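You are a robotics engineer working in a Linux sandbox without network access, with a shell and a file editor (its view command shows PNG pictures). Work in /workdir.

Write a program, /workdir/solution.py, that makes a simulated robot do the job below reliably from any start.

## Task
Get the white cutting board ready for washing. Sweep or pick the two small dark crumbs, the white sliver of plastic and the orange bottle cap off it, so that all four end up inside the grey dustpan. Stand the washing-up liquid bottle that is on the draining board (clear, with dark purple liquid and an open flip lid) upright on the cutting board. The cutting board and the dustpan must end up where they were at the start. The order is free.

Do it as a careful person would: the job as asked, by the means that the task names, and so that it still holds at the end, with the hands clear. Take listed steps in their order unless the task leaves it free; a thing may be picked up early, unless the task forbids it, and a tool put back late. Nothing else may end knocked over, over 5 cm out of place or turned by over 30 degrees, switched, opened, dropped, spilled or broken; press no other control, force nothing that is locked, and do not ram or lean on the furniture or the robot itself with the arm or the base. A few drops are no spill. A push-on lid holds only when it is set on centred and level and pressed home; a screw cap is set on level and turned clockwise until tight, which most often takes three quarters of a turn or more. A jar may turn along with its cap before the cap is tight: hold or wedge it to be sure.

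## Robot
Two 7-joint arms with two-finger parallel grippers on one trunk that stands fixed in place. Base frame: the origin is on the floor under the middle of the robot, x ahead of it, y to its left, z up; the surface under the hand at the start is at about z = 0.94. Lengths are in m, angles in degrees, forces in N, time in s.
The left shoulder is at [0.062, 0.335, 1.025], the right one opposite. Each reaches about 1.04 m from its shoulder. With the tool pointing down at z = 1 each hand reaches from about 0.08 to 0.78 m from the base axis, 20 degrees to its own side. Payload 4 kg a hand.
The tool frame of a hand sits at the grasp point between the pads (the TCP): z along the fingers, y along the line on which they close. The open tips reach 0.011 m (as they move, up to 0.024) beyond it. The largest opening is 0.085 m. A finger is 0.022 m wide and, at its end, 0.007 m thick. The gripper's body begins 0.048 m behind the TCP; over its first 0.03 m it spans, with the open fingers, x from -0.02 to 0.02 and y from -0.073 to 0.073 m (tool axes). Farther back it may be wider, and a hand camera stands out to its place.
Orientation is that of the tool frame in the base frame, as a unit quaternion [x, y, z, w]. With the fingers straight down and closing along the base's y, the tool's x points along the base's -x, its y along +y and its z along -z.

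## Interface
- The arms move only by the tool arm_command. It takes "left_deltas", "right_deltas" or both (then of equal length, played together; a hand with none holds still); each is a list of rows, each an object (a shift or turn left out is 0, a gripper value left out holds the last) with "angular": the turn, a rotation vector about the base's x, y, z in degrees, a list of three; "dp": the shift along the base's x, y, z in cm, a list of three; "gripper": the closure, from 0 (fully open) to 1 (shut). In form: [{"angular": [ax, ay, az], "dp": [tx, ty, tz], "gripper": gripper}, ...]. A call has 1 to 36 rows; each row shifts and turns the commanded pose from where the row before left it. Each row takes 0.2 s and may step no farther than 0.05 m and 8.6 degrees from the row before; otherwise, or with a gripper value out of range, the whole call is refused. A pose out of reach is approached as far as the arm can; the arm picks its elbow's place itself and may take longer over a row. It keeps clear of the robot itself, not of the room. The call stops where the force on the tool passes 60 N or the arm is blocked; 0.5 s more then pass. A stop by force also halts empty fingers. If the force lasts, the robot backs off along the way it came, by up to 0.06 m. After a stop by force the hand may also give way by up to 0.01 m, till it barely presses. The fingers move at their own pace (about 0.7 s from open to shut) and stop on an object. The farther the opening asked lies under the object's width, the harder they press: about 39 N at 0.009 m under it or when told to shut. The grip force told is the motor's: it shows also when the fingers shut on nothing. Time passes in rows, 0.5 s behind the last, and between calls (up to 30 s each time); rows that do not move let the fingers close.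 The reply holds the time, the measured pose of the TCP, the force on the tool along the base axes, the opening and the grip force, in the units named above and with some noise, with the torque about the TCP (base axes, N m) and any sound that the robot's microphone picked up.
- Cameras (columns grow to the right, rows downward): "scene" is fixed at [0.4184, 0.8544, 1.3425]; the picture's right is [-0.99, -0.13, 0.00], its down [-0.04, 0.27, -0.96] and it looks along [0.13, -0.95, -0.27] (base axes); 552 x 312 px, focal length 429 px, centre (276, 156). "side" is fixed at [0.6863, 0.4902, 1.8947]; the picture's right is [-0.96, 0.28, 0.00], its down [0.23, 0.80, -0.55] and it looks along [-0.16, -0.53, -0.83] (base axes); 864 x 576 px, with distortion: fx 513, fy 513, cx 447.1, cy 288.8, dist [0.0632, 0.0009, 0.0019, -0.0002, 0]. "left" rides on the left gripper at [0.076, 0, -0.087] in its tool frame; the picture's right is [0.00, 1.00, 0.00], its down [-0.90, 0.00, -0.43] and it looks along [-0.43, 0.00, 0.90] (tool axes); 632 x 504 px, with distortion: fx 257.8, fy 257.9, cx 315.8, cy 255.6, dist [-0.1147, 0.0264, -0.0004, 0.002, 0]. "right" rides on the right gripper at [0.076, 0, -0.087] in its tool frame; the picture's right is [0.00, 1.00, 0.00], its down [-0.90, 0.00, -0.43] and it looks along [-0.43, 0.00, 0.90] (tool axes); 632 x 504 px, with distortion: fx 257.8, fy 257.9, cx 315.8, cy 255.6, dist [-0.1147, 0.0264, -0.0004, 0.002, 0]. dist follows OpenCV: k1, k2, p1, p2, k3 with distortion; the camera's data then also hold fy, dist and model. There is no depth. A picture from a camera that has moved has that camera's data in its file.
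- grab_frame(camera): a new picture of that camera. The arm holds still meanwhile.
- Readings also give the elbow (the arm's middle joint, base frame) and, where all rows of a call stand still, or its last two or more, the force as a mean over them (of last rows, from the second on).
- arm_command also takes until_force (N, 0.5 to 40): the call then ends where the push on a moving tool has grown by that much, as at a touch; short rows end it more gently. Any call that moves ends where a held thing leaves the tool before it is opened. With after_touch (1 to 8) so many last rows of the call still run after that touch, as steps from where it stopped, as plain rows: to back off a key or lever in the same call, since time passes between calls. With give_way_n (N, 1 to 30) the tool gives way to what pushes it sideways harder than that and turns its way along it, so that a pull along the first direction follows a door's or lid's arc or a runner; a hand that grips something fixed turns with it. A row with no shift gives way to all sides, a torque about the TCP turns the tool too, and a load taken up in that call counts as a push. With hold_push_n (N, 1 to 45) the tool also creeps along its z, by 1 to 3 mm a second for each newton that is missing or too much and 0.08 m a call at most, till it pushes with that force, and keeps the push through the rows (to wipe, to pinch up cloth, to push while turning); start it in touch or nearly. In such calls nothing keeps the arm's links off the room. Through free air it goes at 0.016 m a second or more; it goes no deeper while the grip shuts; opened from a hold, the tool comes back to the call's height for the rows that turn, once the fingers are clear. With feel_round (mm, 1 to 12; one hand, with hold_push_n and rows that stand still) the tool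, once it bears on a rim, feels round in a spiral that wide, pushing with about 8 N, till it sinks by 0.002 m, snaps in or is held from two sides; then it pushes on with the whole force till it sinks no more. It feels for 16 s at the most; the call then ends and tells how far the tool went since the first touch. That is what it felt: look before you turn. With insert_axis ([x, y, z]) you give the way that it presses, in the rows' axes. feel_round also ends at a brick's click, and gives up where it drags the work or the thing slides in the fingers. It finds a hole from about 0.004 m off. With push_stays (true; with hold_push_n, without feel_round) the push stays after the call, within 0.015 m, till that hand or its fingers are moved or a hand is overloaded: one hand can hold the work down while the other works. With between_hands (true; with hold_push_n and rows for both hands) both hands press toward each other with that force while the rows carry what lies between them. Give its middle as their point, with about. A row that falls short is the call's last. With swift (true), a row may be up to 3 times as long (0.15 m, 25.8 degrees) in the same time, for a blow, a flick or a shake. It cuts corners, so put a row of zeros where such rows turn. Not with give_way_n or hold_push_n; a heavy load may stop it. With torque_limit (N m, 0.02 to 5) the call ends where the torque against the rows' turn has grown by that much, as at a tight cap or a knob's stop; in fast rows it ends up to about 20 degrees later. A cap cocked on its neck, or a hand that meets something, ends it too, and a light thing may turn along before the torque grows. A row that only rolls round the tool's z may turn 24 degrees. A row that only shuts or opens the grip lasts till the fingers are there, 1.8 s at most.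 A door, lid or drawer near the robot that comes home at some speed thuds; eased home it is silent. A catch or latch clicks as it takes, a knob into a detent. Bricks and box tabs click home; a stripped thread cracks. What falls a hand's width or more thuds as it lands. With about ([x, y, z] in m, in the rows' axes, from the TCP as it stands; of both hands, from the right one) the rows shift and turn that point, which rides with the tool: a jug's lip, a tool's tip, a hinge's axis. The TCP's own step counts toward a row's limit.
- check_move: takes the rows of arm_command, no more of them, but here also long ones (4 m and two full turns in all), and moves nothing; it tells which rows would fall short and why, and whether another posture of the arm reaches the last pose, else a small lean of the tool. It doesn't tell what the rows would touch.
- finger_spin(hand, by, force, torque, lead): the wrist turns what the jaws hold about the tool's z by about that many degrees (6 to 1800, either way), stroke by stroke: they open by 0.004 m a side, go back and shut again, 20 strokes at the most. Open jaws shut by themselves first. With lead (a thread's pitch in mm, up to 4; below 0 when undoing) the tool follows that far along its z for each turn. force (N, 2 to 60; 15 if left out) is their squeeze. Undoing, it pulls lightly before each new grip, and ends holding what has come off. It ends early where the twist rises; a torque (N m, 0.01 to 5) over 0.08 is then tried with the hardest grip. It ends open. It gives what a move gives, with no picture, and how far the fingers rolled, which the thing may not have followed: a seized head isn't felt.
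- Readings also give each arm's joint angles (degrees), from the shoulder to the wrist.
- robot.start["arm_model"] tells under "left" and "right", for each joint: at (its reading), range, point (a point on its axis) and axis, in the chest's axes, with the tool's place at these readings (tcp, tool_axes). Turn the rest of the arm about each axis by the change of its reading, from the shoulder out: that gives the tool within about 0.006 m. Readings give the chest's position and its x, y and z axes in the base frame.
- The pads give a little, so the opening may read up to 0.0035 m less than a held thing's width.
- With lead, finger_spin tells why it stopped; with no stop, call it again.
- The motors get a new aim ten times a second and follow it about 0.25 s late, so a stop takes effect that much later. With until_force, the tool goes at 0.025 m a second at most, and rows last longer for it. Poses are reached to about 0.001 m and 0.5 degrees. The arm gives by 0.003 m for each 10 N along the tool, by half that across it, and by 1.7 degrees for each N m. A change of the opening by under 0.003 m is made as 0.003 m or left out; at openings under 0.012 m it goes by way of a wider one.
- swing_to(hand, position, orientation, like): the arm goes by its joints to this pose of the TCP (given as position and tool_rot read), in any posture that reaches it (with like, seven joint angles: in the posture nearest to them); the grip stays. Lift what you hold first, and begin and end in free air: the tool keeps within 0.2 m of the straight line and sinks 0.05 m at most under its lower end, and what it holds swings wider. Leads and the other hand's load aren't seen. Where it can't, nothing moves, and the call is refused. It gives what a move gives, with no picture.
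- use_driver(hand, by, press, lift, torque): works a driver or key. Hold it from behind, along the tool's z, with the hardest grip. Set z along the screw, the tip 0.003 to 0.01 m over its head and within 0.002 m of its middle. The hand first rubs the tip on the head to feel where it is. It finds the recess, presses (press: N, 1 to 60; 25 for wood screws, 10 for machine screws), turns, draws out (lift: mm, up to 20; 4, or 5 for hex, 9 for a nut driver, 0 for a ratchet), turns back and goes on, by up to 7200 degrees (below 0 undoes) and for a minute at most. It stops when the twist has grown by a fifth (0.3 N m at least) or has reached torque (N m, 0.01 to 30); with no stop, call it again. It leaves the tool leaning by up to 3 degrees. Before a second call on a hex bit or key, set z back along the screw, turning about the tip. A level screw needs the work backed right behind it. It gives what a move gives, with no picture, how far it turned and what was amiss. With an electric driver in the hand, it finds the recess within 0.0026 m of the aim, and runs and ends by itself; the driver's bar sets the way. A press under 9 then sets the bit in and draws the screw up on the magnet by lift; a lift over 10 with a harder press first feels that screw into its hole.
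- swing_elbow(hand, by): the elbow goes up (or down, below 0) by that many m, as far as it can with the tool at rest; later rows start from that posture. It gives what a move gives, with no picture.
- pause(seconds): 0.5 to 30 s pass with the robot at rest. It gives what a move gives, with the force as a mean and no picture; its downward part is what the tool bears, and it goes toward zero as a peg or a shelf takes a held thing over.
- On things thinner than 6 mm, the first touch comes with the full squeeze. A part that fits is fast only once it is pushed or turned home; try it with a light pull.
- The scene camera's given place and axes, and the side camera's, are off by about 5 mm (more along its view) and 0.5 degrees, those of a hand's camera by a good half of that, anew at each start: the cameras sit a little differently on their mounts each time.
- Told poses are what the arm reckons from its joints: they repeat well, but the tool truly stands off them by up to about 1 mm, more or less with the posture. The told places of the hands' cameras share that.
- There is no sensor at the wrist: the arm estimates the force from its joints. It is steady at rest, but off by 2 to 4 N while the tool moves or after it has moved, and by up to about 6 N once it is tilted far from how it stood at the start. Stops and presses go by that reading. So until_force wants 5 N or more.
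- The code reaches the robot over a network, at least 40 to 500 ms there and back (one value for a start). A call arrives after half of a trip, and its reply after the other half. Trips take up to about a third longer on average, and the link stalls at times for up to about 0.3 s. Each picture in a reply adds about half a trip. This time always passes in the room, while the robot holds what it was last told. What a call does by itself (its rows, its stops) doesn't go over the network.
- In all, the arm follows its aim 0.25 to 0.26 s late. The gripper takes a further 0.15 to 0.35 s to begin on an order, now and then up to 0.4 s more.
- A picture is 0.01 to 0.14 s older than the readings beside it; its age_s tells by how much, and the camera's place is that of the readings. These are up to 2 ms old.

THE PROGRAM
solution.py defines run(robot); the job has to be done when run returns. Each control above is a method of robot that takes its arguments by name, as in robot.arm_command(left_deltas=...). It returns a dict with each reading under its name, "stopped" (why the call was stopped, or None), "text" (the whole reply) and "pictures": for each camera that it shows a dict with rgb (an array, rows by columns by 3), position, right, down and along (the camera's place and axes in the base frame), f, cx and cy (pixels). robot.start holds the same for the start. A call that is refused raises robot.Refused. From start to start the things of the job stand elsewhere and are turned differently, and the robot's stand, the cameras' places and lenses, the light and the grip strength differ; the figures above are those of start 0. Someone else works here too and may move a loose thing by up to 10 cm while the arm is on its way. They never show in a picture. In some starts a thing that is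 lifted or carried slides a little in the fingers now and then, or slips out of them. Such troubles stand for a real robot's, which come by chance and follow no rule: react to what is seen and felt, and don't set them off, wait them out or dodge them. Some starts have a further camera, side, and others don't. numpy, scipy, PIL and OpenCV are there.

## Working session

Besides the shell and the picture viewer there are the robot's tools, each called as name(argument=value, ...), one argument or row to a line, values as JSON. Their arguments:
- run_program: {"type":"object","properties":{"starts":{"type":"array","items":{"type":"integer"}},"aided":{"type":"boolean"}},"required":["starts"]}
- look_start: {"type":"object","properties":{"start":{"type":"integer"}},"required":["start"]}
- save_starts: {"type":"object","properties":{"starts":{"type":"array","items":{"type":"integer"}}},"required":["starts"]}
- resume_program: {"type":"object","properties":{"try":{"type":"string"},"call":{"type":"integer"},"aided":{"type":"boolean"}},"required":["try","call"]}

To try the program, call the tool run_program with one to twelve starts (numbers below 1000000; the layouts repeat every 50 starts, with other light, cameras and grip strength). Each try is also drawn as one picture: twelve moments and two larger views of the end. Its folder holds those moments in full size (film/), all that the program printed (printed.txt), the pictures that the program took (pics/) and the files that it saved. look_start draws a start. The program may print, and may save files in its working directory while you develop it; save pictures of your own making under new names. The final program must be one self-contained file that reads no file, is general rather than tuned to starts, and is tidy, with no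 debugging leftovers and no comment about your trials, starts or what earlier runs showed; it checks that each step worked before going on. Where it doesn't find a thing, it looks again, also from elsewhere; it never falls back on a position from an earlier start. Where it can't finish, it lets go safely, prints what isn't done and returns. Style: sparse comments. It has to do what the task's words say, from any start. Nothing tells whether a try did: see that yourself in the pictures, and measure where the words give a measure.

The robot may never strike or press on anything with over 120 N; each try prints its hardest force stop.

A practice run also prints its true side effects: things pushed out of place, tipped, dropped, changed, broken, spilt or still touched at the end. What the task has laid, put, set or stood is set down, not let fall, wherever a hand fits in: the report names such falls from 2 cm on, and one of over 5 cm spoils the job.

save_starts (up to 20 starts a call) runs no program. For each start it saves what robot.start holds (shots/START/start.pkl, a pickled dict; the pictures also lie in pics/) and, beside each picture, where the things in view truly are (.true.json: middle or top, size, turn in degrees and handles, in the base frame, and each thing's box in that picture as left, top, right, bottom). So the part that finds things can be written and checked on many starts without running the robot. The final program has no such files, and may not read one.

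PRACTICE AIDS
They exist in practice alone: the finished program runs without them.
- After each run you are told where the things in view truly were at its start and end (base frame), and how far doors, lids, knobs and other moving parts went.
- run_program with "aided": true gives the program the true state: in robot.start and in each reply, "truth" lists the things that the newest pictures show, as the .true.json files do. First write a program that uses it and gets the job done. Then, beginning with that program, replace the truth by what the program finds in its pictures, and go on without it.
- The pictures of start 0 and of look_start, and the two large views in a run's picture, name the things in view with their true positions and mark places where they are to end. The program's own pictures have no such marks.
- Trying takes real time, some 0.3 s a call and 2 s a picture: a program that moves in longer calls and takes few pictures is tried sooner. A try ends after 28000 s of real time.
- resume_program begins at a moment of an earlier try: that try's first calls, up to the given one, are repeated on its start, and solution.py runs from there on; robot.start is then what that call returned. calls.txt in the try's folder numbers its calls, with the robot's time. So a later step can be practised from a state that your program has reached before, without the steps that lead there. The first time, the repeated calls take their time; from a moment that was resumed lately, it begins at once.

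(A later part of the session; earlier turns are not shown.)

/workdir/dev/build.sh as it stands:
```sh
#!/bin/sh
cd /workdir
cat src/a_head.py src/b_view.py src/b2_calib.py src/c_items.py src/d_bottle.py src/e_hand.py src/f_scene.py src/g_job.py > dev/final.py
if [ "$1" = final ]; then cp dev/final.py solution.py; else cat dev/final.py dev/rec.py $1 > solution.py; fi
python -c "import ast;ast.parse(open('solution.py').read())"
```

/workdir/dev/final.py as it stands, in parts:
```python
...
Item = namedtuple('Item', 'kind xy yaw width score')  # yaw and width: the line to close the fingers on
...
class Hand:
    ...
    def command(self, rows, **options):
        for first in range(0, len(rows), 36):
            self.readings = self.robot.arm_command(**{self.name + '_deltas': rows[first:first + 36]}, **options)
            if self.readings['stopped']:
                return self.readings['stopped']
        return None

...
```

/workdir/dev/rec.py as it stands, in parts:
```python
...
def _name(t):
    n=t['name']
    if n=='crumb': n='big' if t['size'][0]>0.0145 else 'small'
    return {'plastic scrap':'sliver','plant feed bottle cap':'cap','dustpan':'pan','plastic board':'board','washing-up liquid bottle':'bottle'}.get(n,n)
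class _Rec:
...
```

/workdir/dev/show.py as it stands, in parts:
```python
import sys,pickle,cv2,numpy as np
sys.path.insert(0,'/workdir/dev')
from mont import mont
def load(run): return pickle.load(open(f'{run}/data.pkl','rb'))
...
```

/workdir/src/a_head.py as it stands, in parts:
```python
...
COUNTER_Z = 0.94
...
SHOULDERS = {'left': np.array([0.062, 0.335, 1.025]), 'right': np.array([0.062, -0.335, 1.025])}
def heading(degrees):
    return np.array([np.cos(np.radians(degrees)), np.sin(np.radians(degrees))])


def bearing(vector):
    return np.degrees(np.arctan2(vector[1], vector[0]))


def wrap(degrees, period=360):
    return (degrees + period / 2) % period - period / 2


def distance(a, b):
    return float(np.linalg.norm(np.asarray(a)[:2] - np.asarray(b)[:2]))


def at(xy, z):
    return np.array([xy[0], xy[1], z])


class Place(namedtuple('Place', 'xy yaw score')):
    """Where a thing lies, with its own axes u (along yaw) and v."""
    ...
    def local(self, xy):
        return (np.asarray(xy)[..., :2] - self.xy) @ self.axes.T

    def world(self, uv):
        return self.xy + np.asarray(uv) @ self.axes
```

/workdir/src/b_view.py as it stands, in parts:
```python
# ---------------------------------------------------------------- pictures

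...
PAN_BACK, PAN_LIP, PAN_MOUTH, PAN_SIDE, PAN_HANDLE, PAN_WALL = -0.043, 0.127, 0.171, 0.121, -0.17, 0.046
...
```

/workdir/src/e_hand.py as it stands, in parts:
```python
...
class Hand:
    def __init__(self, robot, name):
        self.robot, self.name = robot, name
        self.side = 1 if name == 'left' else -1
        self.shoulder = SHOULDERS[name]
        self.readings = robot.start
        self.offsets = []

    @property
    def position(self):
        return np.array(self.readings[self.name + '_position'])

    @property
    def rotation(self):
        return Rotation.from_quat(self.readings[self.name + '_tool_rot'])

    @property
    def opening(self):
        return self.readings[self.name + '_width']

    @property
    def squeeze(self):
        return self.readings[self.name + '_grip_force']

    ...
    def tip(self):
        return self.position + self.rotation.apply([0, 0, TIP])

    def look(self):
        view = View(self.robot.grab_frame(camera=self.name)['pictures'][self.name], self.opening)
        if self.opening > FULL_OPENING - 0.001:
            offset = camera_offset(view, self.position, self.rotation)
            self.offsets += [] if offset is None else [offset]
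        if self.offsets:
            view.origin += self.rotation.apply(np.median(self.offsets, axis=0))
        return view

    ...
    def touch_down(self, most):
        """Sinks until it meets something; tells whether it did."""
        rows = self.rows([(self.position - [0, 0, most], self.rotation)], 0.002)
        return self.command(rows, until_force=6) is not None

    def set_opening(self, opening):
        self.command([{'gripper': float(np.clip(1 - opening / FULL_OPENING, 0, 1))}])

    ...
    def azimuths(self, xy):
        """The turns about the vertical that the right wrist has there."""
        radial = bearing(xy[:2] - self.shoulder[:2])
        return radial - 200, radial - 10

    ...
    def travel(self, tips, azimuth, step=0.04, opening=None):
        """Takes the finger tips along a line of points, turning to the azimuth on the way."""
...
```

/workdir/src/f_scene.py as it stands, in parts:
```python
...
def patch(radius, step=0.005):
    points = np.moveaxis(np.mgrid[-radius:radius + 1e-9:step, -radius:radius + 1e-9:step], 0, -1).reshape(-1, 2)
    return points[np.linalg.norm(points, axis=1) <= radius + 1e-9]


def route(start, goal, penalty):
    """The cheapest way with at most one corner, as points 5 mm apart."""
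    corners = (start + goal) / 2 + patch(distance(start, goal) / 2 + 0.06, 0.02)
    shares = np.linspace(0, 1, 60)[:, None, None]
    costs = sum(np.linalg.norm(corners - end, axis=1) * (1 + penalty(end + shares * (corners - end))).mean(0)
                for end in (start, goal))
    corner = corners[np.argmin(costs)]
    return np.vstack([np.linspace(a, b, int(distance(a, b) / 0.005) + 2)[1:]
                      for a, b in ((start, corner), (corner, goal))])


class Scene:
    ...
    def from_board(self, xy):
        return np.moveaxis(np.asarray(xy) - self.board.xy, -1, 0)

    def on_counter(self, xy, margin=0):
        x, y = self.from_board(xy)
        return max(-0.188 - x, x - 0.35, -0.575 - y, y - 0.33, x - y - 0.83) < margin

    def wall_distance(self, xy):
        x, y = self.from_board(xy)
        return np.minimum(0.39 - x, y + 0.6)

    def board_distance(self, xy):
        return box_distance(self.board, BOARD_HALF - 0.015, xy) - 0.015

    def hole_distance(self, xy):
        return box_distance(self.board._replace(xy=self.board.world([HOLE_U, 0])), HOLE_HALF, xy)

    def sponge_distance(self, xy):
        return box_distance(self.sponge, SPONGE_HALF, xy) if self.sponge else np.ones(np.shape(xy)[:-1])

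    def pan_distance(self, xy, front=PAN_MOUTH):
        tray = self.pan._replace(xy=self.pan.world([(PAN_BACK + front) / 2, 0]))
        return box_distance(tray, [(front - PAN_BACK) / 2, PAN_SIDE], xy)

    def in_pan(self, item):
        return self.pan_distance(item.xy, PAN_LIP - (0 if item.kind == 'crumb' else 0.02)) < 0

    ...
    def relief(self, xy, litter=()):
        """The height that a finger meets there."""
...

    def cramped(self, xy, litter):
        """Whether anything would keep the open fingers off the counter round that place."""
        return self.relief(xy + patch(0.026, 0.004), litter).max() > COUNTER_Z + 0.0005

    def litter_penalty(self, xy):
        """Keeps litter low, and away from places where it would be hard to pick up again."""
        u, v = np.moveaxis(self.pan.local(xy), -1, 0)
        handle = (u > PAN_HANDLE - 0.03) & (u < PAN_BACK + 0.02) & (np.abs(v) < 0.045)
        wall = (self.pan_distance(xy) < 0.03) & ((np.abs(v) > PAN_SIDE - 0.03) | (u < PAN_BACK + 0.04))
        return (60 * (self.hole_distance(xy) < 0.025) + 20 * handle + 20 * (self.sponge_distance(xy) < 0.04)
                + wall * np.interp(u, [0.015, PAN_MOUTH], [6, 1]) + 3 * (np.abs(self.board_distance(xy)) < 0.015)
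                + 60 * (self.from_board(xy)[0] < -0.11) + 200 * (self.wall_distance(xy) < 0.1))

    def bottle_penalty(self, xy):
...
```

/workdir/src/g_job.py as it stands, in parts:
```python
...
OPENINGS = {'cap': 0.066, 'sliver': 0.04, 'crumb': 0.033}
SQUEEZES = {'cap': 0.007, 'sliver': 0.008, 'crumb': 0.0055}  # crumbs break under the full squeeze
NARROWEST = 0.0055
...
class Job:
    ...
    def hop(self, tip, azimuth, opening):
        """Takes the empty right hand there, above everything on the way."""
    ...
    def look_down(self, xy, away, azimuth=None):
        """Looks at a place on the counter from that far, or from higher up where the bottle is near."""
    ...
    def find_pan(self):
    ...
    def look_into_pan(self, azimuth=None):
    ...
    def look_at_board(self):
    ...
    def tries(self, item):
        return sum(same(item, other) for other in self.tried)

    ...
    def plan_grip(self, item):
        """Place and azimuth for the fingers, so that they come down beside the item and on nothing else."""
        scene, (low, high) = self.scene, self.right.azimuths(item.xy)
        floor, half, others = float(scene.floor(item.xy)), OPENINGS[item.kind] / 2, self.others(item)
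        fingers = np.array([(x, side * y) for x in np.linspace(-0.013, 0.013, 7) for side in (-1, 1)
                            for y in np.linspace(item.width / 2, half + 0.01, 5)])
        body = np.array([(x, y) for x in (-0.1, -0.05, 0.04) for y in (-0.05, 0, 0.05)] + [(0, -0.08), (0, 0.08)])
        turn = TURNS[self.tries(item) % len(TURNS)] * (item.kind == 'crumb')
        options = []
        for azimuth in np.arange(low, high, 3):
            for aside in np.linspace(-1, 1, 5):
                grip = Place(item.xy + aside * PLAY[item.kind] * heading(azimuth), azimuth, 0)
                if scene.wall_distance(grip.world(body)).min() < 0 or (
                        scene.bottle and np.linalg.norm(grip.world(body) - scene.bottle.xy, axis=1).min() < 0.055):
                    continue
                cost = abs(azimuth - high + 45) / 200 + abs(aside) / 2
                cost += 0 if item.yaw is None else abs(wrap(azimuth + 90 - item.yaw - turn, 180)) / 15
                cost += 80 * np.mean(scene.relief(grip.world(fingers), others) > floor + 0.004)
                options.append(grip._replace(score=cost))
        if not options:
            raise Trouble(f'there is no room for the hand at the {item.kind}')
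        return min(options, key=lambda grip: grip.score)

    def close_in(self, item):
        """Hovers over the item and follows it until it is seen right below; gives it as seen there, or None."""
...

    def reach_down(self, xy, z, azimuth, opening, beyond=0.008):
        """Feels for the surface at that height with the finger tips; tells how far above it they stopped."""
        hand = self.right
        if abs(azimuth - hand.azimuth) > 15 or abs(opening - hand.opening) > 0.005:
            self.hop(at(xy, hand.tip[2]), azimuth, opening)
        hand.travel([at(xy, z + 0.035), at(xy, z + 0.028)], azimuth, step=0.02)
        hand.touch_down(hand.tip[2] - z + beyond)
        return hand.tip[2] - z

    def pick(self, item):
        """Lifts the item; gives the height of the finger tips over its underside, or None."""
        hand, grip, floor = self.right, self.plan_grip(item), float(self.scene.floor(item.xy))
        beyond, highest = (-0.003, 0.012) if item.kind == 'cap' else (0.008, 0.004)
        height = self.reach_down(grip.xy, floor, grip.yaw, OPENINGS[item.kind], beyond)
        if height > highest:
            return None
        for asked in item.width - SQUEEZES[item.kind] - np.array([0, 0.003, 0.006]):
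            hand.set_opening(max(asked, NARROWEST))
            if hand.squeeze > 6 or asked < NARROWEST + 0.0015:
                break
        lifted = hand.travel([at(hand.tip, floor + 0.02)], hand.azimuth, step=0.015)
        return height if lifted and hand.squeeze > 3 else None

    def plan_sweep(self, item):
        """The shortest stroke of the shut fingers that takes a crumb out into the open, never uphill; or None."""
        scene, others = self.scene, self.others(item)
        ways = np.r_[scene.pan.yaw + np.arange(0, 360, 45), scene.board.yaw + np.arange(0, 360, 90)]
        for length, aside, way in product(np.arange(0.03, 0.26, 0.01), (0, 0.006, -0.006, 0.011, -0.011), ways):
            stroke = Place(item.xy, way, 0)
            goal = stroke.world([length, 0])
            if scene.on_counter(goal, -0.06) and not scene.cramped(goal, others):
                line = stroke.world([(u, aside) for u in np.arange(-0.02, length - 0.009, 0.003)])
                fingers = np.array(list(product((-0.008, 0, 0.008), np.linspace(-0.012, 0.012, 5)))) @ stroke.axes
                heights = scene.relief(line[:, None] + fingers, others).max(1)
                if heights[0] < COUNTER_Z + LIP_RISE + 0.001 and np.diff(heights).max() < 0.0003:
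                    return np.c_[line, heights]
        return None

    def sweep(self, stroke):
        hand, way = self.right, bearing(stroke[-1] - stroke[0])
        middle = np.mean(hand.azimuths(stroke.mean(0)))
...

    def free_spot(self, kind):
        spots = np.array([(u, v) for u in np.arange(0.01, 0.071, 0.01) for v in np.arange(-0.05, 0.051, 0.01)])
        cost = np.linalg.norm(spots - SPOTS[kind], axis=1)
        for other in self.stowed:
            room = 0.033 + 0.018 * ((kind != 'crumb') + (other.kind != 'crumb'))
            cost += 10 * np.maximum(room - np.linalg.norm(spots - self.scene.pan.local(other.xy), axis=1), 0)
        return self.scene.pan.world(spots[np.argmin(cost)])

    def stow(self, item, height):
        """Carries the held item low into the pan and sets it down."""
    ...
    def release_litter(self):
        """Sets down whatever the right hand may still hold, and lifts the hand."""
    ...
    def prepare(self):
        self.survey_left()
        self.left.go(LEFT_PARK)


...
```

```bash
cd /workdir; cp -r src dev/src_v2; python - <<'E'
import re
p='src/e_hand.py'; s=open(p).read()
s=s.replace('''    def look(self):
''','''    @property
    def lowest(self):
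        """The height of the lowest corner of the finger tips."""
        x, y, _ = np.abs(self.rotation.as_matrix()[2])
        return self.tip[2] - 0.008 * x - (self.opening / 2 + 0.007) * y

    def look(self):
''',1)
open(p,'w').write(s)

p='src/f_scene.py'; s=open(p).read()
a=s.index('    def cramped('); b=s.index('    def litter_penalty')
s=s[:a]+'''    def easy_to_pinch(self, xy, litter):
        """Whether the open fingers can come straight down all round that place."""
        room = self.relief(xy + patch(0.026, 0.004), litter).max() < self.floor(xy) + 0.0005
        return room and distance(xy, SHOULDERS['right']) < 0.68 and self.on_counter(xy, -0.06)

    def well_inside_pan(self, xy):
        return self.pan_distance(xy, PAN_LIP) < -0.025

'''+s[b:]
open(p,'w').write(s)

p='src/g_job.py'; s=open(p).read()
a=s.index('    def reach_down('); b=s.index('    def free_spot')
s=s[:a]+'''    def reach_down(self, xy, z, azimuth, opening, beyond=0.008):
        """Feels for the surface at that height with the finger tips; tells how far above it they stopped."""
        hand = self.right
        if abs(azimuth - hand.azimuth) > 15 or abs(opening - hand.opening) > 0.005:
            self.hop(at(xy, hand.tip[2]), azimuth, opening)
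        hand.travel([at(xy, z + 0.035), at(xy, z + 0.028)], azimuth, step=0.02)
        hand.touch_down(hand.tip[2] - z + beyond)
        return hand.lowest - z

    def pick(self, item):
        """Lifts the item; gives the height of the finger tips over its underside, or None."""
        hand, grip, floor = self.right, self.plan_grip(item), float(self.scene.floor(item.xy))
        beyond, highest = (-0.003, 0.012) if item.kind == 'cap' else (0.008, 0.004)
        if self.reach_down(grip.xy, floor, grip.yaw, OPENINGS[item.kind], beyond) > highest:
            return None
        height = hand.tip[2] - floor
        for asked in item.width - SQUEEZES[item.kind] - np.array([0, 0.003, 0.006]):
            hand.set_opening(max(asked, NARROWEST))
            if hand.squeeze > 6 or asked < NARROWEST + 0.0015:
                break
        lifted = hand.travel([at(hand.tip, floor + 0.02)], hand.azimuth, step=0.015)
        return height if lifted and hand.squeeze > 3 else None

    def plan_sweep(self, item, will_do):
        """The shortest stroke of the shut fingers, up no step, that takes a crumb to a place that will do; or None."""
        scene, others = self.scene, self.others(item)
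        ways = np.r_[scene.pan.yaw + wrap(np.arange(180, 540, 22.5)), scene.board.yaw + np.arange(0, 360, 90)]
        fingers = np.array(list(product((-0.009, 0, 0.009), np.linspace(-0.012, 0.012, 5))))
        for length, way in product(np.arange(0.03, 0.26, 0.01), ways):
            stroke = Place(item.xy, way, 0)
            for aside in (0, 0.006, -0.006, 0.011, -0.011) if will_do(stroke.world([length, 0])) else ():
                line = stroke.world([(u, aside) for u in np.arange(-0.021, length - 0.009, 0.003)])
                heights = scene.relief(line[:, None] + fingers @ stroke.axes, others).max(1)
                if (heights[0] < scene.floor(item.xy) + 0.005 and np.diff(heights).max() < 0.0007
                        and min(scene.hole_distance(line).min() - 0.02, scene.wall_distance(line).min() - 0.05) > 0):
                    return np.c_[line, heights]
        return None

    def sweep(self, stroke):
        hand, way = self.right, bearing(stroke[-1] - stroke[0])
        middle = np.mean(hand.azimuths(stroke.mean(0)))
        azimuth = middle + wrap(way + 90 - middle, 180)
        if self.reach_down(stroke[0], stroke[0, 2], azimuth, 0.002) < 0.003:
            tips = stroke + [0, 0, hand.tip[2] - stroke[0, 2] + 0.0015]
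            hand.travel([*tips, tips[-1] + at(-0.008 * heading(way), 0.012)], azimuth, step=0.008)

    def fetch(self, item):
        """One try at getting the item into the pan; a crumb that is hard to pinch is swept, in or to a better place."""
        scene, others = self.scene, self.others(item)
        if item.kind == 'crumb' and self.tries(item) % 3 < 2:
            stroke = self.plan_sweep(item, scene.well_inside_pan) if scene.board_distance(item.xy) > 0 else None
            if stroke is None and not scene.easy_to_pinch(item.xy, others):
                stroke = self.plan_sweep(item, lambda xy: scene.easy_to_pinch(xy, others))
            if stroke is not None:
                return self.sweep(stroke)
        height = self.pick(item)
        if height is not None:
            self.stow(item, height)

'''+s[b:]
open(p,'w').write(s)
E
cat dev/drop2.py; cat dev/check.py; grep -n cramped src/*
```

```text
# ======== dev: let things go on the way ========
_stow=Job.stow; _go=Hand.go; _done=[]; _S={}
def _drop_stow(self,item,height):
    rng=np.random.default_rng(int(abs(item.xy[0])*1e7)%100000)
    who=item.kind if item.kind!='crumb' else ('big' if item.width>0.0148 else 'small')
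    if who not in _done and len(_done)<4: _done.append(who); _S.update(job=self,rng=rng,who=who)
    try: return _stow(self,item,height)
    finally: _S.clear()
def _drop_go(self,*poses,step=0.04,opening=None):
    if not _S or len(poses)<8: return _go(self,*poses,step=step,opening=opening)
    sc=_S['job'].scene; rng=_S['rng']; who=_S['who']; _S.clear()
    d=np.array([sc.pan_distance(p[:2]) for p,_ in poses]); idx=np.nonzero((d>-0.035)&(d<0.025))[0]
    k=int(rng.choice(idx)) if rng.random()<0.7 and len(idx) else int(rng.integers(2,len(poses)-2))
    k=max(k-1,0); rows=self.rows(poses[:k+3],step); rows[-3]['gripper']=max(0,1-(self.opening+0.015)/FULL_OPENING)
    self.command(rows); log('!! DROP',who,np.round(sc.pan.local(poses[k+1][0][:2]),3)); return False
Job.stow=_drop_stow; Hand.go=_drop_go
import sys,re; sys.path.insert(0,'dev')
from data import *
def loc(t,p):
    a=np.radians(t['yaw']); d=np.array(p['centre'][:2])-t['centre'][:2]; return np.round(1000*np.array([d[0]*np.cos(a)+d[1]*np.sin(a),-d[0]*np.sin(a)+d[1]*np.cos(a)])).astype(int).tolist()
for r in sorted(glob.glob('runs/%s_*'%sys.argv[1])):
    first={}; ev=[]
    for d in frames(r):
        for n,t in d['T'].items(): first.setdefault(n,t)
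    T=d['T']; L=open(r+'/log.txt').read()
    g=[]; lines=L.splitlines()
    for i,l in enumerate(lines):
        if '-> pick ' in l:
            m=re.search(r' g(\d+)',lines[i-1]); g.append(m.group(1) if m and 'None' not in l else 'x')
    sh=lambda n:'%d/%d'%(1000*np.linalg.norm(np.subtract(T[n]['centre'],first[n]['centre'])),T[n]['yaw']-first[n]['yaw'])
    ok=all(-40<loc(T['pan'],T[n])[0]<115 and abs(loc(T['pan'],T[n])[1])<120 for n in('cap','sliver','big','small')) and max(map(abs,loc(T['board'],T['bottle'])))<70 and T['bottle']['tilt']<3
    print(r[9:],'OK ' if ok else 'BAD '+str({n:loc(T['pan'],T[n]) for n in('cap','sliver','big','small')}),'board',sh('board'),'pan',sh('pan'),'g',','.join(g),'lost',L.count('held thing'),'notseen',L.count('close_in None'),'search',L.count('search_views.look_down'),'carry',re.findall(r'carry_bottle (\S+)',''.join(l+' ' for l in lines if '-> carry' in l)),*re.findall(r'(!! .*|REFUSED.*)',L),*[l for l in open(r+'/printed.txt').read().splitlines() if not l.startswith('t ')])
```

```bash
cd /workdir; cat > dev/exp3.py <<'E'

def run(robot):
    global _LOG
    _LOG=open('log.txt','w'); rng=np.random.default_rng(int(robot.start['pictures']['left']['rgb'].sum())%10000)
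    robot=_Rec(robot)
    job=Job(robot); job.prepare(); job.look_at_board(); hand=job.right; sc=job.scene; job.find_pan(); job.look_into_pan(); out=open('exp.txt','w')
    P=sc.pan; who=['big','small'][int(rng.integers(2))]; TT={}
    def truth(xy):
        for k in range(5):
            job.look_down(xy+(k>0)*rng.normal(0,0.06,2),0.22)
            T={_name(t):t for t in robot.grab_frame(camera='right').get('truth') or []}; TT.update(T); _DATA.pop()
            if who in T: return T[who]
    def home():
        while True:
            k=rng.integers(4)
            xy=[P.world([rng.uniform(0.13,0.18),rng.uniform(-0.11,0.11)]),P.world([rng.uniform(0.18,0.25),rng.uniform(-0.15,0.15)]),
                P.world([rng.uniform(-0.04,0.17),rng.choice([-1,1])*rng.uniform(0.13,0.15)]),sc.board.xy+rng.uniform([-0.1,-0.15],[0.2,0.15])][k]
            if sc.on_counter(xy,-0.06) and sc.wall_distance(xy)>0.11 and sc.hole_distance(xy)>0.04 and sc.sponge_distance(xy)>0.02 and distance(xy,sc.bottle.xy)>0.15 and (k<3 or distance(xy,hand.shoulder)>0.7 and (sc.board_distance(xy)>0.01 or sc.board.local(xy)[1]*0==0)): return xy
    def desc(t): return '%s/%d'%(np.round(sc.pan.local(t['centre'])*1000).astype(int).tolist(),t['tilt'])
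    def item_of(t): return Item('crumb',np.array(t['centre'][:2])+rng.normal(0,0.001,2),t['yaw'],0.015,1)
    _sw=job.sweep
    def sweep(s): job.res='SW%d'%(len(s)*3); _sw(s)
    job.sweep=sweep
    t=truth(sc.board.xy)
    job.loose=[Item(k,np.array(TT[n]['centre'][:2]),TT[n]['yaw']+90,0.02,1) for n,k in(('cap','cap'),('sliver','sliver'),('big','crumb'),('small','crumb')) if n!=who and n in TT]
    for ep in range(7):
        job.tried=[]
        for k in range(9):
            item=item_of(t); seen=job.close_in(item); h=seen and job.pick(seen)
            if h is not None: break
            job.tried.append(item); job.release_litter(); t=truth(hand.tip[:2])
            if t is None: return
        else: print('cannot take out',desc(t),file=out,flush=True); break
        goal=home(); way=route(hand.tip[:2],goal,sc.litter_penalty)
        z=sc.relief(way[:,None]+patch(0.022),job.loose).max(1)+0.016; z=ndimage.maximum_filter1d(z,9)
        hand.travel([at(hand.tip,max(z[0],hand.tip[2])),*np.c_[way,z]],np.clip(hand.azimuth,*hand.azimuths(goal)),step=0.02)
        d=heading(rng.uniform(0,360))*0.4; hand.command([{'dp':[*d,0],'gripper':0.65},{'dp':[*d,0]},{'dp':[*d,0]}])
        job.release_litter(); t=truth(goal); job.tried=[]
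        print(who,'took',k+1,'r%.2f'%distance(t['centre'],hand.shoulder),'board' if sc.board_distance(np.array(t['centre'][:2]))<0 else '',desc(t),end=' ',file=out,flush=True)
        for k in range(9):
            item=item_of(t)
            if sc.in_pan(item): break
            job.res='PICK'
            try:
                seen=job.close_in(item)
                if seen: item=seen; job.fetch(seen)
                else: job.res='NOTSEEN'
            except Trouble as e: job.res='TROUBLE '+str(e)
            job.tried.append(item); end=hand.tip[:2]; job.release_litter(); t=truth(end)
            if t is None: print('lost',file=out,flush=True); return
            print(job.res,desc(t),end=' ',file=out,flush=True)
        else: print('GAVE UP',file=out,flush=True); break
        print('| pan',np.round(TT['pan']['centre'][:2],3),file=out,flush=True)
E
dev/build.sh dev/exp3.py
```

```text
(no output)
```

run_program(
  starts=[67,52,57,73,76,61],
  aided=true,
)

```text
start 67: the program ran to its end; ended at 864 s after 497 calls; force stops 2, the hardest at 60 N; side effects: none; picture: runs/017_start67/film.png
truly, at the start (base frame, m): crumb middle [0.532, 0.04, 0.954], turned -90.0 degrees; dustpan middle [0.544, -0.466, 0.972], turned 2.0 degrees; crumb middle [0.511, -0.02, 0.954], turned -90.0 degrees; plastic scrap middle [0.519, -0.1, 0.955], turned -90.0 degrees; plant feed bottle cap middle [0.61, 0.01, 0.963], turned -90.0 degrees; washing-up liquid bottle middle [0.765, 0.237, 1.041], turned 43.0 degrees; plastic board middle [0.55, -0.02, 0.945], turned -90.0 degrees; washing-up liquid bottle cap middle [0.765, 0.237, 1.143], turned 43.0 degrees; washing-up liquid bottle flip lid middle [0.785, 0.216, 1.146], turned to 176.0 degrees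 (shut 0.0, open 185.0)
truly, at the end (base frame, m): crumb middle [0.531, -0.446, 0.946], turned -36.0 degrees; dustpan middle [0.497, -0.46, 0.972], turned 8.0 degrees; crumb middle [0.511, -0.02, 0.954], turned -90.0 degrees; plastic scrap middle [0.519, -0.1, 0.955], turned -90.0 degrees; plant feed bottle cap middle [0.61, 0.01, 0.963], turned -90.0 degrees; washing-up liquid bottle middle [0.765, 0.237, 1.041], turned 43.0 degrees; plastic board middle [0.55, -0.02, 0.945], turned -90.0 degrees
truly, parts that move: washing-up liquid bottle flip lid turns from 0 (shut) to 185 (open) degrees: 176 at the start, 176 to 176 on the way, 176 at the end; kitchen light switch turns from -5 (shut) to 5 (open) degrees: 5 at the start, 5 to 5 on the way, 5 at the end

start 52: the program ran to its end; ended at 526 s after 281 calls; force stops 0; side effects: none; picture: runs/017_start52/film.png
truly, at the start (base frame, m): crumb middle [0.482, 0.09, 0.954], turned -90.0 degrees; dustpan middle [0.643, -0.394, 0.972], turned 22.0 degrees; crumb middle [0.461, 0.03, 0.954], turned -90.0 degrees; plastic scrap middle [0.469, -0.05, 0.955], turned -90.0 degrees; plant feed bottle cap middle [0.56, 0.06, 0.963], turned -90.0 degrees; washing-up liquid bottle middle [0.688, 0.196, 1.041], turned 5.0 degrees; plastic board middle [0.5, 0.03, 0.945], turned -90.0 degrees; washing-up liquid bottle flip lid middle [0.691, 0.167, 1.146], turned to 176.0 degrees (shut 0.0, open 185.0); washing-up liquid bottle cap middle [0.688, 0.196, 1.143], turned 5.0 degrees; sponge middle [0.71, 0.03, 0.956]
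truly, at the end (base frame, m): crumb middle [0.483, 0.09, 0.954], turned -90.0 degrees; dustpan middle [0.626, -0.414, 0.972], turned 23.0 degrees; crumb middle [0.76, -0.277, 0.942], turned -130.0 degrees; plastic scrap middle [0.469, -0.05, 0.955], turned -90.0 degrees; plant feed bottle cap middle [0.56, 0.06, 0.963], turned -90.0 degrees; washing-up liquid bottle middle [0.688, 0.196, 1.041], turned 5.0 degrees; plastic board middle [0.5, 0.03, 0.945], turned -90.0 degrees; sponge middle [0.71, 0.03, 0.956]; kitchen light switch middle [0.885, 0.041, 1.281], turned to 5.0 degrees (shut -5.0, open 5.0)
truly, parts that move: washing-up liquid bottle flip lid turns from 0 (shut) to 185 (open) degrees: 176 at the start, 176 to 176 on the way, 176 at the end; kitchen light switch turns from -5 (shut) to 5 (open) degrees: 5 at the start, 5 to 5 on the way, 5 at the end

start 57: the program ran to its end; ended at 592 s after 327 calls; force stops 0; side effects: none; picture: runs/017_start57/film.png
truly, at the start (base frame, m): crumb middle [0.532, 0.14, 0.954], turned -90.0 degrees; dustpan middle [0.591, -0.297, 0.972], turned 104.0 degrees; crumb middle [0.511, 0.08, 0.954], turned -90.0 degrees; plastic scrap middle [0.519, 0.0, 0.955], turned -90.0 degrees; plant feed bottle cap middle [0.61, 0.11, 0.963], turned -90.0 degrees; washing-up liquid bottle middle [0.815, 0.275, 1.041], turned -10.0 degrees; plastic board middle [0.55, 0.08, 0.945], turned -90.0 degrees
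truly, at the end (base frame, m): crumb middle [0.596, -0.283, 0.947], turned 136.0 degrees; dustpan middle [0.607, -0.321, 0.972], turned 108.0 degrees; crumb middle [0.511, 0.08, 0.954], turned -90.0 degrees; plastic scrap middle [0.52, 0.0, 0.955], turned -90.0 degrees; plant feed bottle cap middle [0.61, 0.11, 0.963], turned -90.0 degrees; washing-up liquid bottle middle [0.815, 0.275, 1.041], turned -10.0 degrees; plastic board middle [0.55, 0.08, 0.945], turned -90.0 degrees; sponge middle [0.76, 0.08, 0.956]
truly, parts that move: washing-up liquid bottle flip lid turns from 0 (shut) to 185 (open) degrees: 176 at the start, 176 to 176 on the way, 176 at the end; kitchen light switch turns from -5 (shut) to 5 (open) degrees: 5 at the start, 5 to 5 on the way, 5 at the end

start 73: the program ran to its end; ended at 402 s after 214 calls; force stops 0; side effects: none; picture: runs/017_start73/film.png
truly, at the start (base frame, m): crumb middle [0.532, 0.09, 0.954], turned -90.0 degrees; dustpan middle [0.614, -0.362, 0.972], turned 15.0 degrees; crumb middle [0.511, 0.03, 0.954], turned -90.0 degrees; plastic scrap middle [0.519, -0.05, 0.955], turned -90.0 degrees; plant feed bottle cap middle [0.61, 0.06, 0.963], turned -90.0 degrees; washing-up liquid bottle middle [0.715, 0.196, 1.041], turned 16.0 degrees; plastic board middle [0.55, 0.03, 0.945], turned -90.0 degrees; washing-up liquid bottle cap middle [0.715, 0.196, 1.143], turned 16.0 degrees; washing-up liquid bottle flip lid middle [0.723, 0.168, 1.146], turned to 176.0 degrees (shut 0.0, open 185.0)
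truly, at the end (base frame, m): crumb middle [0.533, 0.09, 0.954], turned -90.0 degrees; dustpan middle [0.58, -0.379, 0.972], turned 19.0 degrees; crumb middle [0.755, -0.33, 0.942], turned 31.0 degrees; plastic scrap middle [0.519, -0.05, 0.955], turned -90.0 degrees; plant feed bottle cap middle [0.61, 0.06, 0.963], turned -90.0 degrees; washing-up liquid bottle middle [0.715, 0.196, 1.041], turned 16.0 degrees; plastic board middle [0.55, 0.03, 0.945], turned -90.0 degrees; sponge middle [0.76, 0.03, 0.956]
truly, parts that move: washing-up liquid bottle flip lid turns from 0 (shut) to 185 (open) degrees: 176 at the start, 176 to 176 on the way, 176 at the end; kitchen light switch turns from -5 (shut) to 5 (open) degrees: 5 at the start, 5 to 5 on the way, 5 at the end

start 76: the program ran to its end; ended at 415 s after 216 calls; force stops 0; side effects: none; picture: runs/017_start76/film.png
truly, at the start (base frame, m): crumb middle [0.482, 0.09, 0.954], turned -90.0 degrees; dustpan middle [0.66, -0.353, 0.972], turned 29.0 degrees; crumb middle [0.461, 0.03, 0.954], turned -90.0 degrees; plastic scrap middle [0.469, -0.05, 0.955], turned -90.0 degrees; plant feed bottle cap middle [0.56, 0.06, 0.963], turned -90.0 degrees; washing-up liquid bottle middle [0.771, 0.34, 1.041], turned -157.0 degrees; plastic board middle [0.5, 0.03, 0.945], turned -90.0 degrees; sponge middle [0.71, 0.03, 0.956]
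truly, at the end (base frame, m): crumb middle [0.704, 0.124, 0.943], turned 31.0 degrees; dustpan middle [0.659, -0.354, 0.972], turned 29.0 degrees; crumb middle [0.461, 0.03, 0.954], turned -90.0 degrees; plastic scrap middle [0.469, -0.05, 0.955], turned -90.0 degrees; plant feed bottle cap middle [0.56, 0.06, 0.963], turned -90.0 degrees; washing-up liquid bottle middle [0.771, 0.34, 1.041], turned -157.0 degrees; plastic board middle [0.5, 0.03, 0.945], turned -90.0 degrees; sponge middle [0.71, 0.03, 0.956]; washing-up liquid bottle cap middle [0.771, 0.34, 1.143], turned -157.0 degrees; kitchen light switch middle [0.885, 0.041, 1.281], turned to 5.0 degrees (shut -5.0, open 5.0); washing-up liquid bottle flip lid middle [0.76, 0.366, 1.146], turned to 176.0 degrees (shut 0.0, open 185.0)
truly, parts that move: kitchen light switch turns from -5 (shut) to 5 (open) degrees: 5 at the start, 5 to 5 on the way, 5 at the end; washing-up liquid bottle flip lid turns from 0 (shut) to 185 (open) degrees: 176 at the start, 176 to 176 on the way, 176 at the end; tap lever turns from 0 (shut) to 26 (open) degrees: -0 at the start, -0 to -0 on the way, -0 at the end

start 61: the program ran to its end; ended at 549 s after 336 calls; force stops 0; side effects: dustpan was pushed out of place; picture: runs/017_start61/film.png
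truly, at the start (base frame, m): crumb middle [0.532, 0.04, 0.954], turned -90.0 degrees; dustpan middle [0.716, -0.37, 0.972], turned 165.0 degrees; crumb middle [0.511, -0.02, 0.954], turned -90.0 degrees; plastic scrap middle [0.519, -0.1, 0.955], turned -90.0 degrees; plant feed bottle cap middle [0.61, 0.01, 0.963], turned -90.0 degrees; washing-up liquid bottle middle [0.802, 0.171, 1.041], turned -92.0 degrees; plastic board middle [0.55, -0.02, 0.945], turned -90.0 degrees; washing-up liquid bottle flip lid middle [0.773, 0.172, 1.146], turned to 176.0 degrees (shut 0.0, open 185.0); washing-up liquid bottle cap middle [0.802, 0.171, 1.143], turned -92.0 degrees
truly, at the end (base frame, m): crumb middle [0.533, 0.04, 0.954], turned -90.0 degrees; dustpan middle [0.782, -0.364, 0.972], turned 171.0 degrees; crumb middle [0.606, -0.402, 0.943], turned -78.0 degrees; plastic scrap middle [0.52, -0.099, 0.955], turned -90.0 degrees; plant feed bottle cap middle [0.61, 0.01, 0.963], turned -90.0 degrees; washing-up liquid bottle middle [0.802, 0.171, 1.041], turned -92.0 degrees; plastic board middle [0.55, -0.02, 0.945], turned -90.0 degrees; sponge middle [0.76, -0.02, 0.956]
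truly, parts that move: washing-up liquid bottle flip lid turns from 0 (shut) to 185 (open) degrees: 176 at the start, 176 to 176 on the way, 176 at the end; kitchen light switch turns from -5 (shut) to 5 (open) degrees: 5 at the start, 5 to 5 on the way, 5 at the end
```

```bash
cd /workdir; for s in 67 52 57 73 76 61; do echo == $s; cut -c1-330 runs/017_start$s/exp.txt; done; grep -h STOP runs/017_start67/log.txt | grep -v 'grown' | cut -c1-260 | head -5
```

```text
== 67
big took 1 r0.39  [-86, 139]/5 PICK [42, 1]/5 | pan [ 0.544 -0.466]
big took 1 r0.68  [192, 22]/5 SW105 [99, 20]/5 | pan [ 0.511 -0.469]
big took 4 r0.70  [208, -13]/129 SW123 [157, -26]/160 SW75 [99, -24]/122 | pan [ 0.502 -0.467]
big took 4 r0.70  [206, 23]/161 SW123 [151, 6]/161 SW63 [98, 10]/170 | pan [ 0.507 -0.466]
big took 5 r0.61  [133, 84]/4 SW54 [82, 95]/13 | pan [ 0.501 -0.465]
big took 6 r0.77  [277, 2]/3 NOTSEEN [277, 2]/3 SW192 [160, -7]/3 SW75 [147, -7]/3 TROUBLE the right hand could not get where it should (stopped in row 8 (right hand): the force on the tool passed its limit at 60 N (the readings are from after the stop); the commanded pose is now the measured one) [126, -3]/3 | pan [ 0.492 -0.46
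big took 6 r0.59  [109, 166]/3 PICK [39, 6]/3 | pan [ 0.497 -0.46 ]
== 52
small took 1 r0.72  [166, 49]/40 SW84 [93, 45]/31 | pan [ 0.638 -0.397]
small took 3 r0.57  [31, 135]/31 SW114 [-65, 133]/31 PICK [-65, 137]/2 PICK [41, 1]/2 | pan [ 0.638 -0.398]
small took 1 r0.69  [151, 118]/9 NOTSEEN [151, 118]/9 SW84 [117, 64]/41 | pan [ 0.627 -0.414]
cannot take out [151, 66]/31
== 57
big took 1 r0.49  [168, 40]/12 SW84 [130, 59]/14 SW42 [100, 63]/4 | pan [ 0.597 -0.301]
big took 4 r0.35  [-45, 196]/129 SW42 [-70, 186]/129 PICK [39, -1]/129 | pan [ 0.6   -0.308]
big took 1 r0.62 board [215, -88]/5 PICK [37, 0]/5 | pan [ 0.606 -0.307]
big took 1 r0.37  [118, 149]/129 SW42 [83, 149]/129 PICK [40, -1]/129 | pan [ 0.61  -0.308]
big took 1 r0.52  [168, 9]/5 SW84 [105, 7]/13 | pan [ 0.614 -0.319]
big took 2 r0.40  [70, 127]/5 NOTSEEN [70, 127]/5 NOTSEEN [70, 127]/5 SW153 [36, 118]/5 | pan [ 0.613 -0.318]
big took 3 r0.38  [56, 146]/5 SW42 [27, 155]/5 PICK [38, 2]/5 | pan [ 0.607 -0.321]
== 73
small took 1 r0.74  [176, -61]/36 SW93 [145, -58]/40 SW63 [97, -59]/2 | pan [ 0.611 -0.361]
small took 1 r0.73  [195, 78]/2 SW114 [166, 77]/7 SW84 [97, 77]/8 | pan [ 0.594 -0.373]
small took 2 r0.77  [222, 4]/2 SW135 [157, 3]/29 SW75 [153, 3]/29 NOTSEEN [153, 3]/29 SW75 [146, 2]/31 PICK [147, 2]/28 PICK [145, 3]/28 SW63 [142, 2]/31 PICK [144, -2]/2 PICK [144, -2]/2 GAVE UP
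== 76
big took 1 r0.62  [99, 191]/5 PICK [38, 0]/4 | pan [ 0.66  -0.353]
big took 1 r0.64  [102, 136]/129 SW183 [-118, 219]/129 PICK [40, -1]/129 | pan [ 0.66  -0.354]
big took 1 r0.77  [244, 409]/5 NOTSEEN [244, 409]/5 PICK [248, 402]/5 PICK [252, 401]/5 PICK [254, 401]/5 PICK [255, 400]/5 PICK [260, 399]/5 PICK [262, 396]/5 PICK [265, 396]/5 PICK [269, 395]/5 GAVE UP
== 61
small took 1 r0.53  [149, -55]/27 SW54 [108, -60]/2 | pan [ 0.717 -0.371]
small took 5 r0.65  [72, -171]/3 PICK [37, 0]/32 | pan [ 0.724 -0.373]
small took 1 r0.66  [51, -144]/32 SW42 [51, -144]/32 SW42 [51, -144]/32 PICK [54, -144]/32 SW42 [81, -154]/32 PICK [81, -154]/32 PICK [42, -3]/32 | pan [ 0.733 -0.379]
small took 2 r0.47  [177, 65]/171 SW93 [153, 58]/171 SW75 [151, 58]/171 SW63 [147, 58]/171 PICK [147, 59]/171 SW63 [142, 59]/171 SW54 [136, 58]/171 PICK [134, 59]/171 PICK [134, 59]/171 SW54 [103, 58]/167 GAVE UP
29.3 #18 pick.reach_down r [0.5330 0.0397 0.9741] w 0.034 g0 F [-0.9, 0.0, -0.5] J [48, 44, 23, 56, -16, 83, 125] STOP  the force on the tool changed by as much as was asked; the commanded pose 
54.8 #31 pick.reach_down r [0.4521 -0.3305 0.9634] w 0.033 g0 F [0.1, 2.1, 1.5] J [41, 22, 56, 104, -20, 64, 21] STOP  the force on the tool changed by as much as was asked; the commanded pose 
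66.0 #37 fetch.stow r [0.5850 -0.4652 0.9678] w 0.016 g16 F [-0.1, 1.3, 0.4] J [11, 40, 49, 74, -30, 79, 35] STOP  the force on the tool changed by as much as was asked; the commanded pose 
87.2 #48 pick.reach_down r [0.5844 -0.4652 0.9670] w 0.033 g0 F [-0.8, 0.0, 1.0] J [10, 40, 48, 74, -30, 79, 39] STOP  the force on the tool changed by as much as was asked; the commanded pose 
118.4 #63 sweep.reach_down r [0.7522 -0.4367 0.9649] w 0.003 g0 F [0.1, 1.1, 0.2] J [0, 57, 35, 33, -30, 88, 111] STOP  the force on the tool changed by as much as was asked; the commanded pose 
```

```bash
cd /workdir; python - <<'E'
p='src/f_scene.py'; s=open(p).read()
a=s.index('    def easy_to_pinch('); b=s.index('    def litter_penalty')
s=s[:a]+'''    def roomy(self, xy, litter):
        """Whether the open fingers can come down all round that place."""
        flat = self.relief(xy + patch(0.026, 0.004), litter).max() < self.floor(xy) + 0.0005
        return flat and (self.pan_distance(xy) > 0 and self.on_counter(xy, -0.06))

    def handy(self, xy, litter):
        return beyond_reach(xy) < 0.01 and self.roomy(xy, litter)

'''+s[b:]
s=s.replace('''+ 60 * (self.from_board(xy)[0] < -0.11) + 200 * (self.wall_distance(xy) < 0.1))''','''+ 60 * (self.from_board(xy)[0] < -0.11) + 200 * (self.wall_distance(xy) < 0.1)
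                + 400 * beyond_reach(xy))''')
s=s.replace('''def route(start''','''def beyond_reach(xy):
    """How much too far away a place is for the right hand to point straight down at it."""
    return np.maximum(np.linalg.norm(xy - SHOULDERS['right'][:2], axis=-1) - 0.67, 0)


def route(start''')
open(p,'w').write(s)

p='src/g_job.py'; s=open(p).read()
a=s.index('    def plan_sweep('); b=s.index('    def sweep(')
s=s[:a]+'''    def plan_sweep(self, item, will_do):
        """The shortest stroke of the shut fingers, never uphill, that takes a crumb to a place that will do."""
        scene, others = self.scene, self.others(item)
        ways = np.r_[scene.pan.yaw + np.arange(0, 360, 22.5), scene.board.yaw + np.arange(0, 360, 90)]
        fingers = np.array(list(product((-0.009, 0, 0.009), np.linspace(-0.012, 0.012, 5))))
        for length, way in product(np.arange(0.03, 0.26, 0.015), ways):
            stroke = Place(item.xy, way, 0)
            for aside in (0, 0.006, -0.006, 0.011, -0.011) if will_do(stroke.world([length, 0]), others) else ():
                line = stroke.world([(u, aside) for u in np.arange(-0.021, length - 0.009, 0.003)])
                heights = scene.relief(line[:, None] + fingers @ stroke.axes, others).max(1)
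                if (heights[0] < scene.floor(item.xy) + 0.006 and np.diff(heights).max() < 0.0003
                        and scene.hole_distance(line).min() > 0.02 and scene.wall_distance(line).min() > 0.05):
                    return np.c_[line, heights]
        return None

'''+s[b:]
a=s.index('    def fetch('); b=s.index('    def free_spot')
s=s[:a]+'''    def fetch(self, item):
        """One try at getting the item into the pan; a crumb in an awkward place is first swept out of it."""
        if item.kind == 'crumb' and self.tries(item) % 3 < 2:
            for will_do in (self.scene.handy, self.scene.roomy):
                if will_do(item.xy, self.others(item)):
                    break
                if (stroke := self.plan_sweep(item, will_do)) is not None:
                    return self.sweep(stroke)
        height = self.pick(item)
        if height is not None:
            self.stow(item, height)

'''+s[b:]
s=s.replace('''        options = []
        for azimuth in np.arange(low, high, 3):''','''        lean = 3 * beyond_reach(item.xy) * heading(bearing(item.xy - self.right.shoulder[:2]))
        options = []
        for azimuth in np.arange(low, high, 3):''')
s=s.replace('''                options.append(grip._replace(score=cost))''','''                if item.kind == 'crumb':  # the finger tips of a leaning hand leave a gap to the surface
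                    cost += 1500 * (lean @ (item.xy - grip.xy) + np.abs(grip.axes @ lean) @ (0.008, 0.03))
                options.append(grip._replace(score=cost))''')
open(p,'w').write(s)
E
dev/build.sh dev/exp3.py; cat > /tmp/t.py <<'E'
import sys,time,json,glob; sys.path.insert(0,'dev'); from final import *
class R: start={}
import matplotlib; 
E
python - <<'E'
import sys,time,json,glob; sys.path.insert(0,'/workdir/dev'); from final import *
class R: start={}
for d in sorted(glob.glob('/workdir/shots/*'),key=lambda s:int(s.split('/')[-1])):
    T={}
    for f in glob.glob(d+'/**/*.true.json',recursive=True):
        j=json.load(open(f)); j=j if isinstance(j,list) else j.get('things',j)
        for t in j:
            n=t['name']
            if n=='crumb': n='big' if t['size'][0]>0.0145 else 'small'
            T[n]=t
    job=Job(R); sc=job.scene; P=lambda n:Place(np.array(T[n]['centre'][:2]),T[n].get('yaw',0),1)
    sc.board=P('plastic board'); sc.pan=P('dustpan')
    L=[Item('crumb',P('big').xy,0,0.016,1),Item('crumb',P('small').xy,0,0.012,1)]
    out=[]
    for it in L:
        job.loose=L; w=route(it.xy,sc.pan.world([0.04,0]),sc.litter_penalty); k=np.argmax(sc.pan_distance(w)<0)
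        out.append((bool(sc.handy(it.xy,job.others(it))),np.round(sc.pan.local(w[k]),3).tolist(),round(float(beyond_reach(w).max()),3),round(float(sc.relief(w[:,None]+patch(0.022)).max()-COUNTER_Z+0.016),3)))
    print(d.split('/')[-1],sc.pan.yaw,*out)
E
```

```text
0 -38.0 (True, [0.064, 0.117], 0.0, 0.054) (True, [0.054, 0.119], 0.0, 0.057)
1 3.0 (True, [0.161, 0.121], 0.0, 0.028) (True, [0.061, 0.117], 0.0, 0.055)
2 22.0 (True, [0.08, 0.12], 0.0, 0.05) (True, [0.121, 0.117], 0.0, 0.04)
3 -101.0 (True, [-0.016, -0.121], 0.0, 0.062) (True, [-0.005, -0.121], 0.0, 0.062)
4 121.0 (True, [0.171, -0.029], 0.0, 0.027) (True, [0.171, -0.031], 0.0, 0.027)
5 92.0 (True, [0.167, 0.044], 0.0, 0.027) (True, [0.167, 0.045], 0.0, 0.027)
6 84.0 (True, [0.168, -0.019], 0.0, 0.027) (True, [0.169, -0.014], 0.0, 0.027)
7 104.0 (True, [0.17, -0.069], 0.0, 0.027) (True, [0.17, 0.029], 0.0, 0.027)
8 85.0 (True, [0.169, 0.048], 0.0, 0.027) (True, [0.168, 0.052], 0.0, 0.027)
9 74.0 (True, [0.17, 0.029], 0.0, 0.027) (True, [0.167, 0.059], 0.0, 0.027)
10 102.0 (True, [0.168, 0.016], 0.0, 0.027) (True, [0.171, 0.024], 0.0, 0.027)
11 165.0 (True, [0.168, -0.051], 0.0, 0.027) (True, [0.168, -0.052], 0.0, 0.027)
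12 160.0 (True, [0.153, -0.119], 0.0, 0.032) (True, [0.168, -0.038], 0.0, 0.027)
13 -155.0 (True, [0.093, -0.118], 0.0, 0.046) (True, [0.084, -0.116], 0.0, 0.049)
14 171.0 (True, [0.168, -0.093], 0.0, 0.027) (True, [0.17, -0.092], 0.0, 0.027)
15 -13.0 (True, [0.056, 0.117], 0.0, 0.056) (True, [0.048, 0.118], 0.0, 0.058)
16 49.0 (True, [0.169, 0.073], 0.0, 0.027) (True, [0.168, 0.077], 0.0, 0.027)
17 2.0 (True, [0.169, 0.101], 0.0, 0.027) (True, [0.066, 0.116], 0.0, 0.053)
18 154.0 (True, [0.168, -0.118], 0.0, 0.028) (True, [0.166, -0.028], 0.0, 0.027)
19 154.0 (True, [0.168, -0.052], 0.0, 0.027) (True, [0.168, -0.042], 0.0, 0.027)
20 143.0 (True, [0.167, -0.087], 0.0, 0.027) (True, [0.168, -0.086], 0.0, 0.027)
21 178.0 (True, [0.168, -0.087], 0.0, 0.027) (True, [0.168, -0.064], 0.0, 0.027)
22 93.0 (True, [0.167, -0.019], 0.0, 0.027) (True, [0.169, -0.031], 0.0, 0.027)
23 16.0 (True, [0.123, 0.117], 0.0, 0.038) (True, [0.104, 0.117], 0.0, 0.044)
24 176.0 (True, [0.123, -0.117], 0.0, 0.039) (True, [0.148, -0.12], 0.0, 0.033)
25 25.0 (True, [0.169, 0.086], 0.0, 0.027) (True, [0.169, 0.063], 0.0, 0.027)
26 29.0 (True, [0.118, 0.12], 0.0, 0.04) (True, [0.116, 0.12], 0.002, 0.04)
27 -168.0 (True, [0.139, -0.117], 0.0, 0.035) (True, [0.17, -0.115], 0.0, 0.027)
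28 109.0 (True, [0.169, 0.004], 0.0, 0.027) (True, [0.169, -0.001], 0.0, 0.027)
29 -99.0 (True, [-0.033, -0.117], 0.0, 0.062) (True, [-0.013, -0.118], 0.0, 0.062)
```

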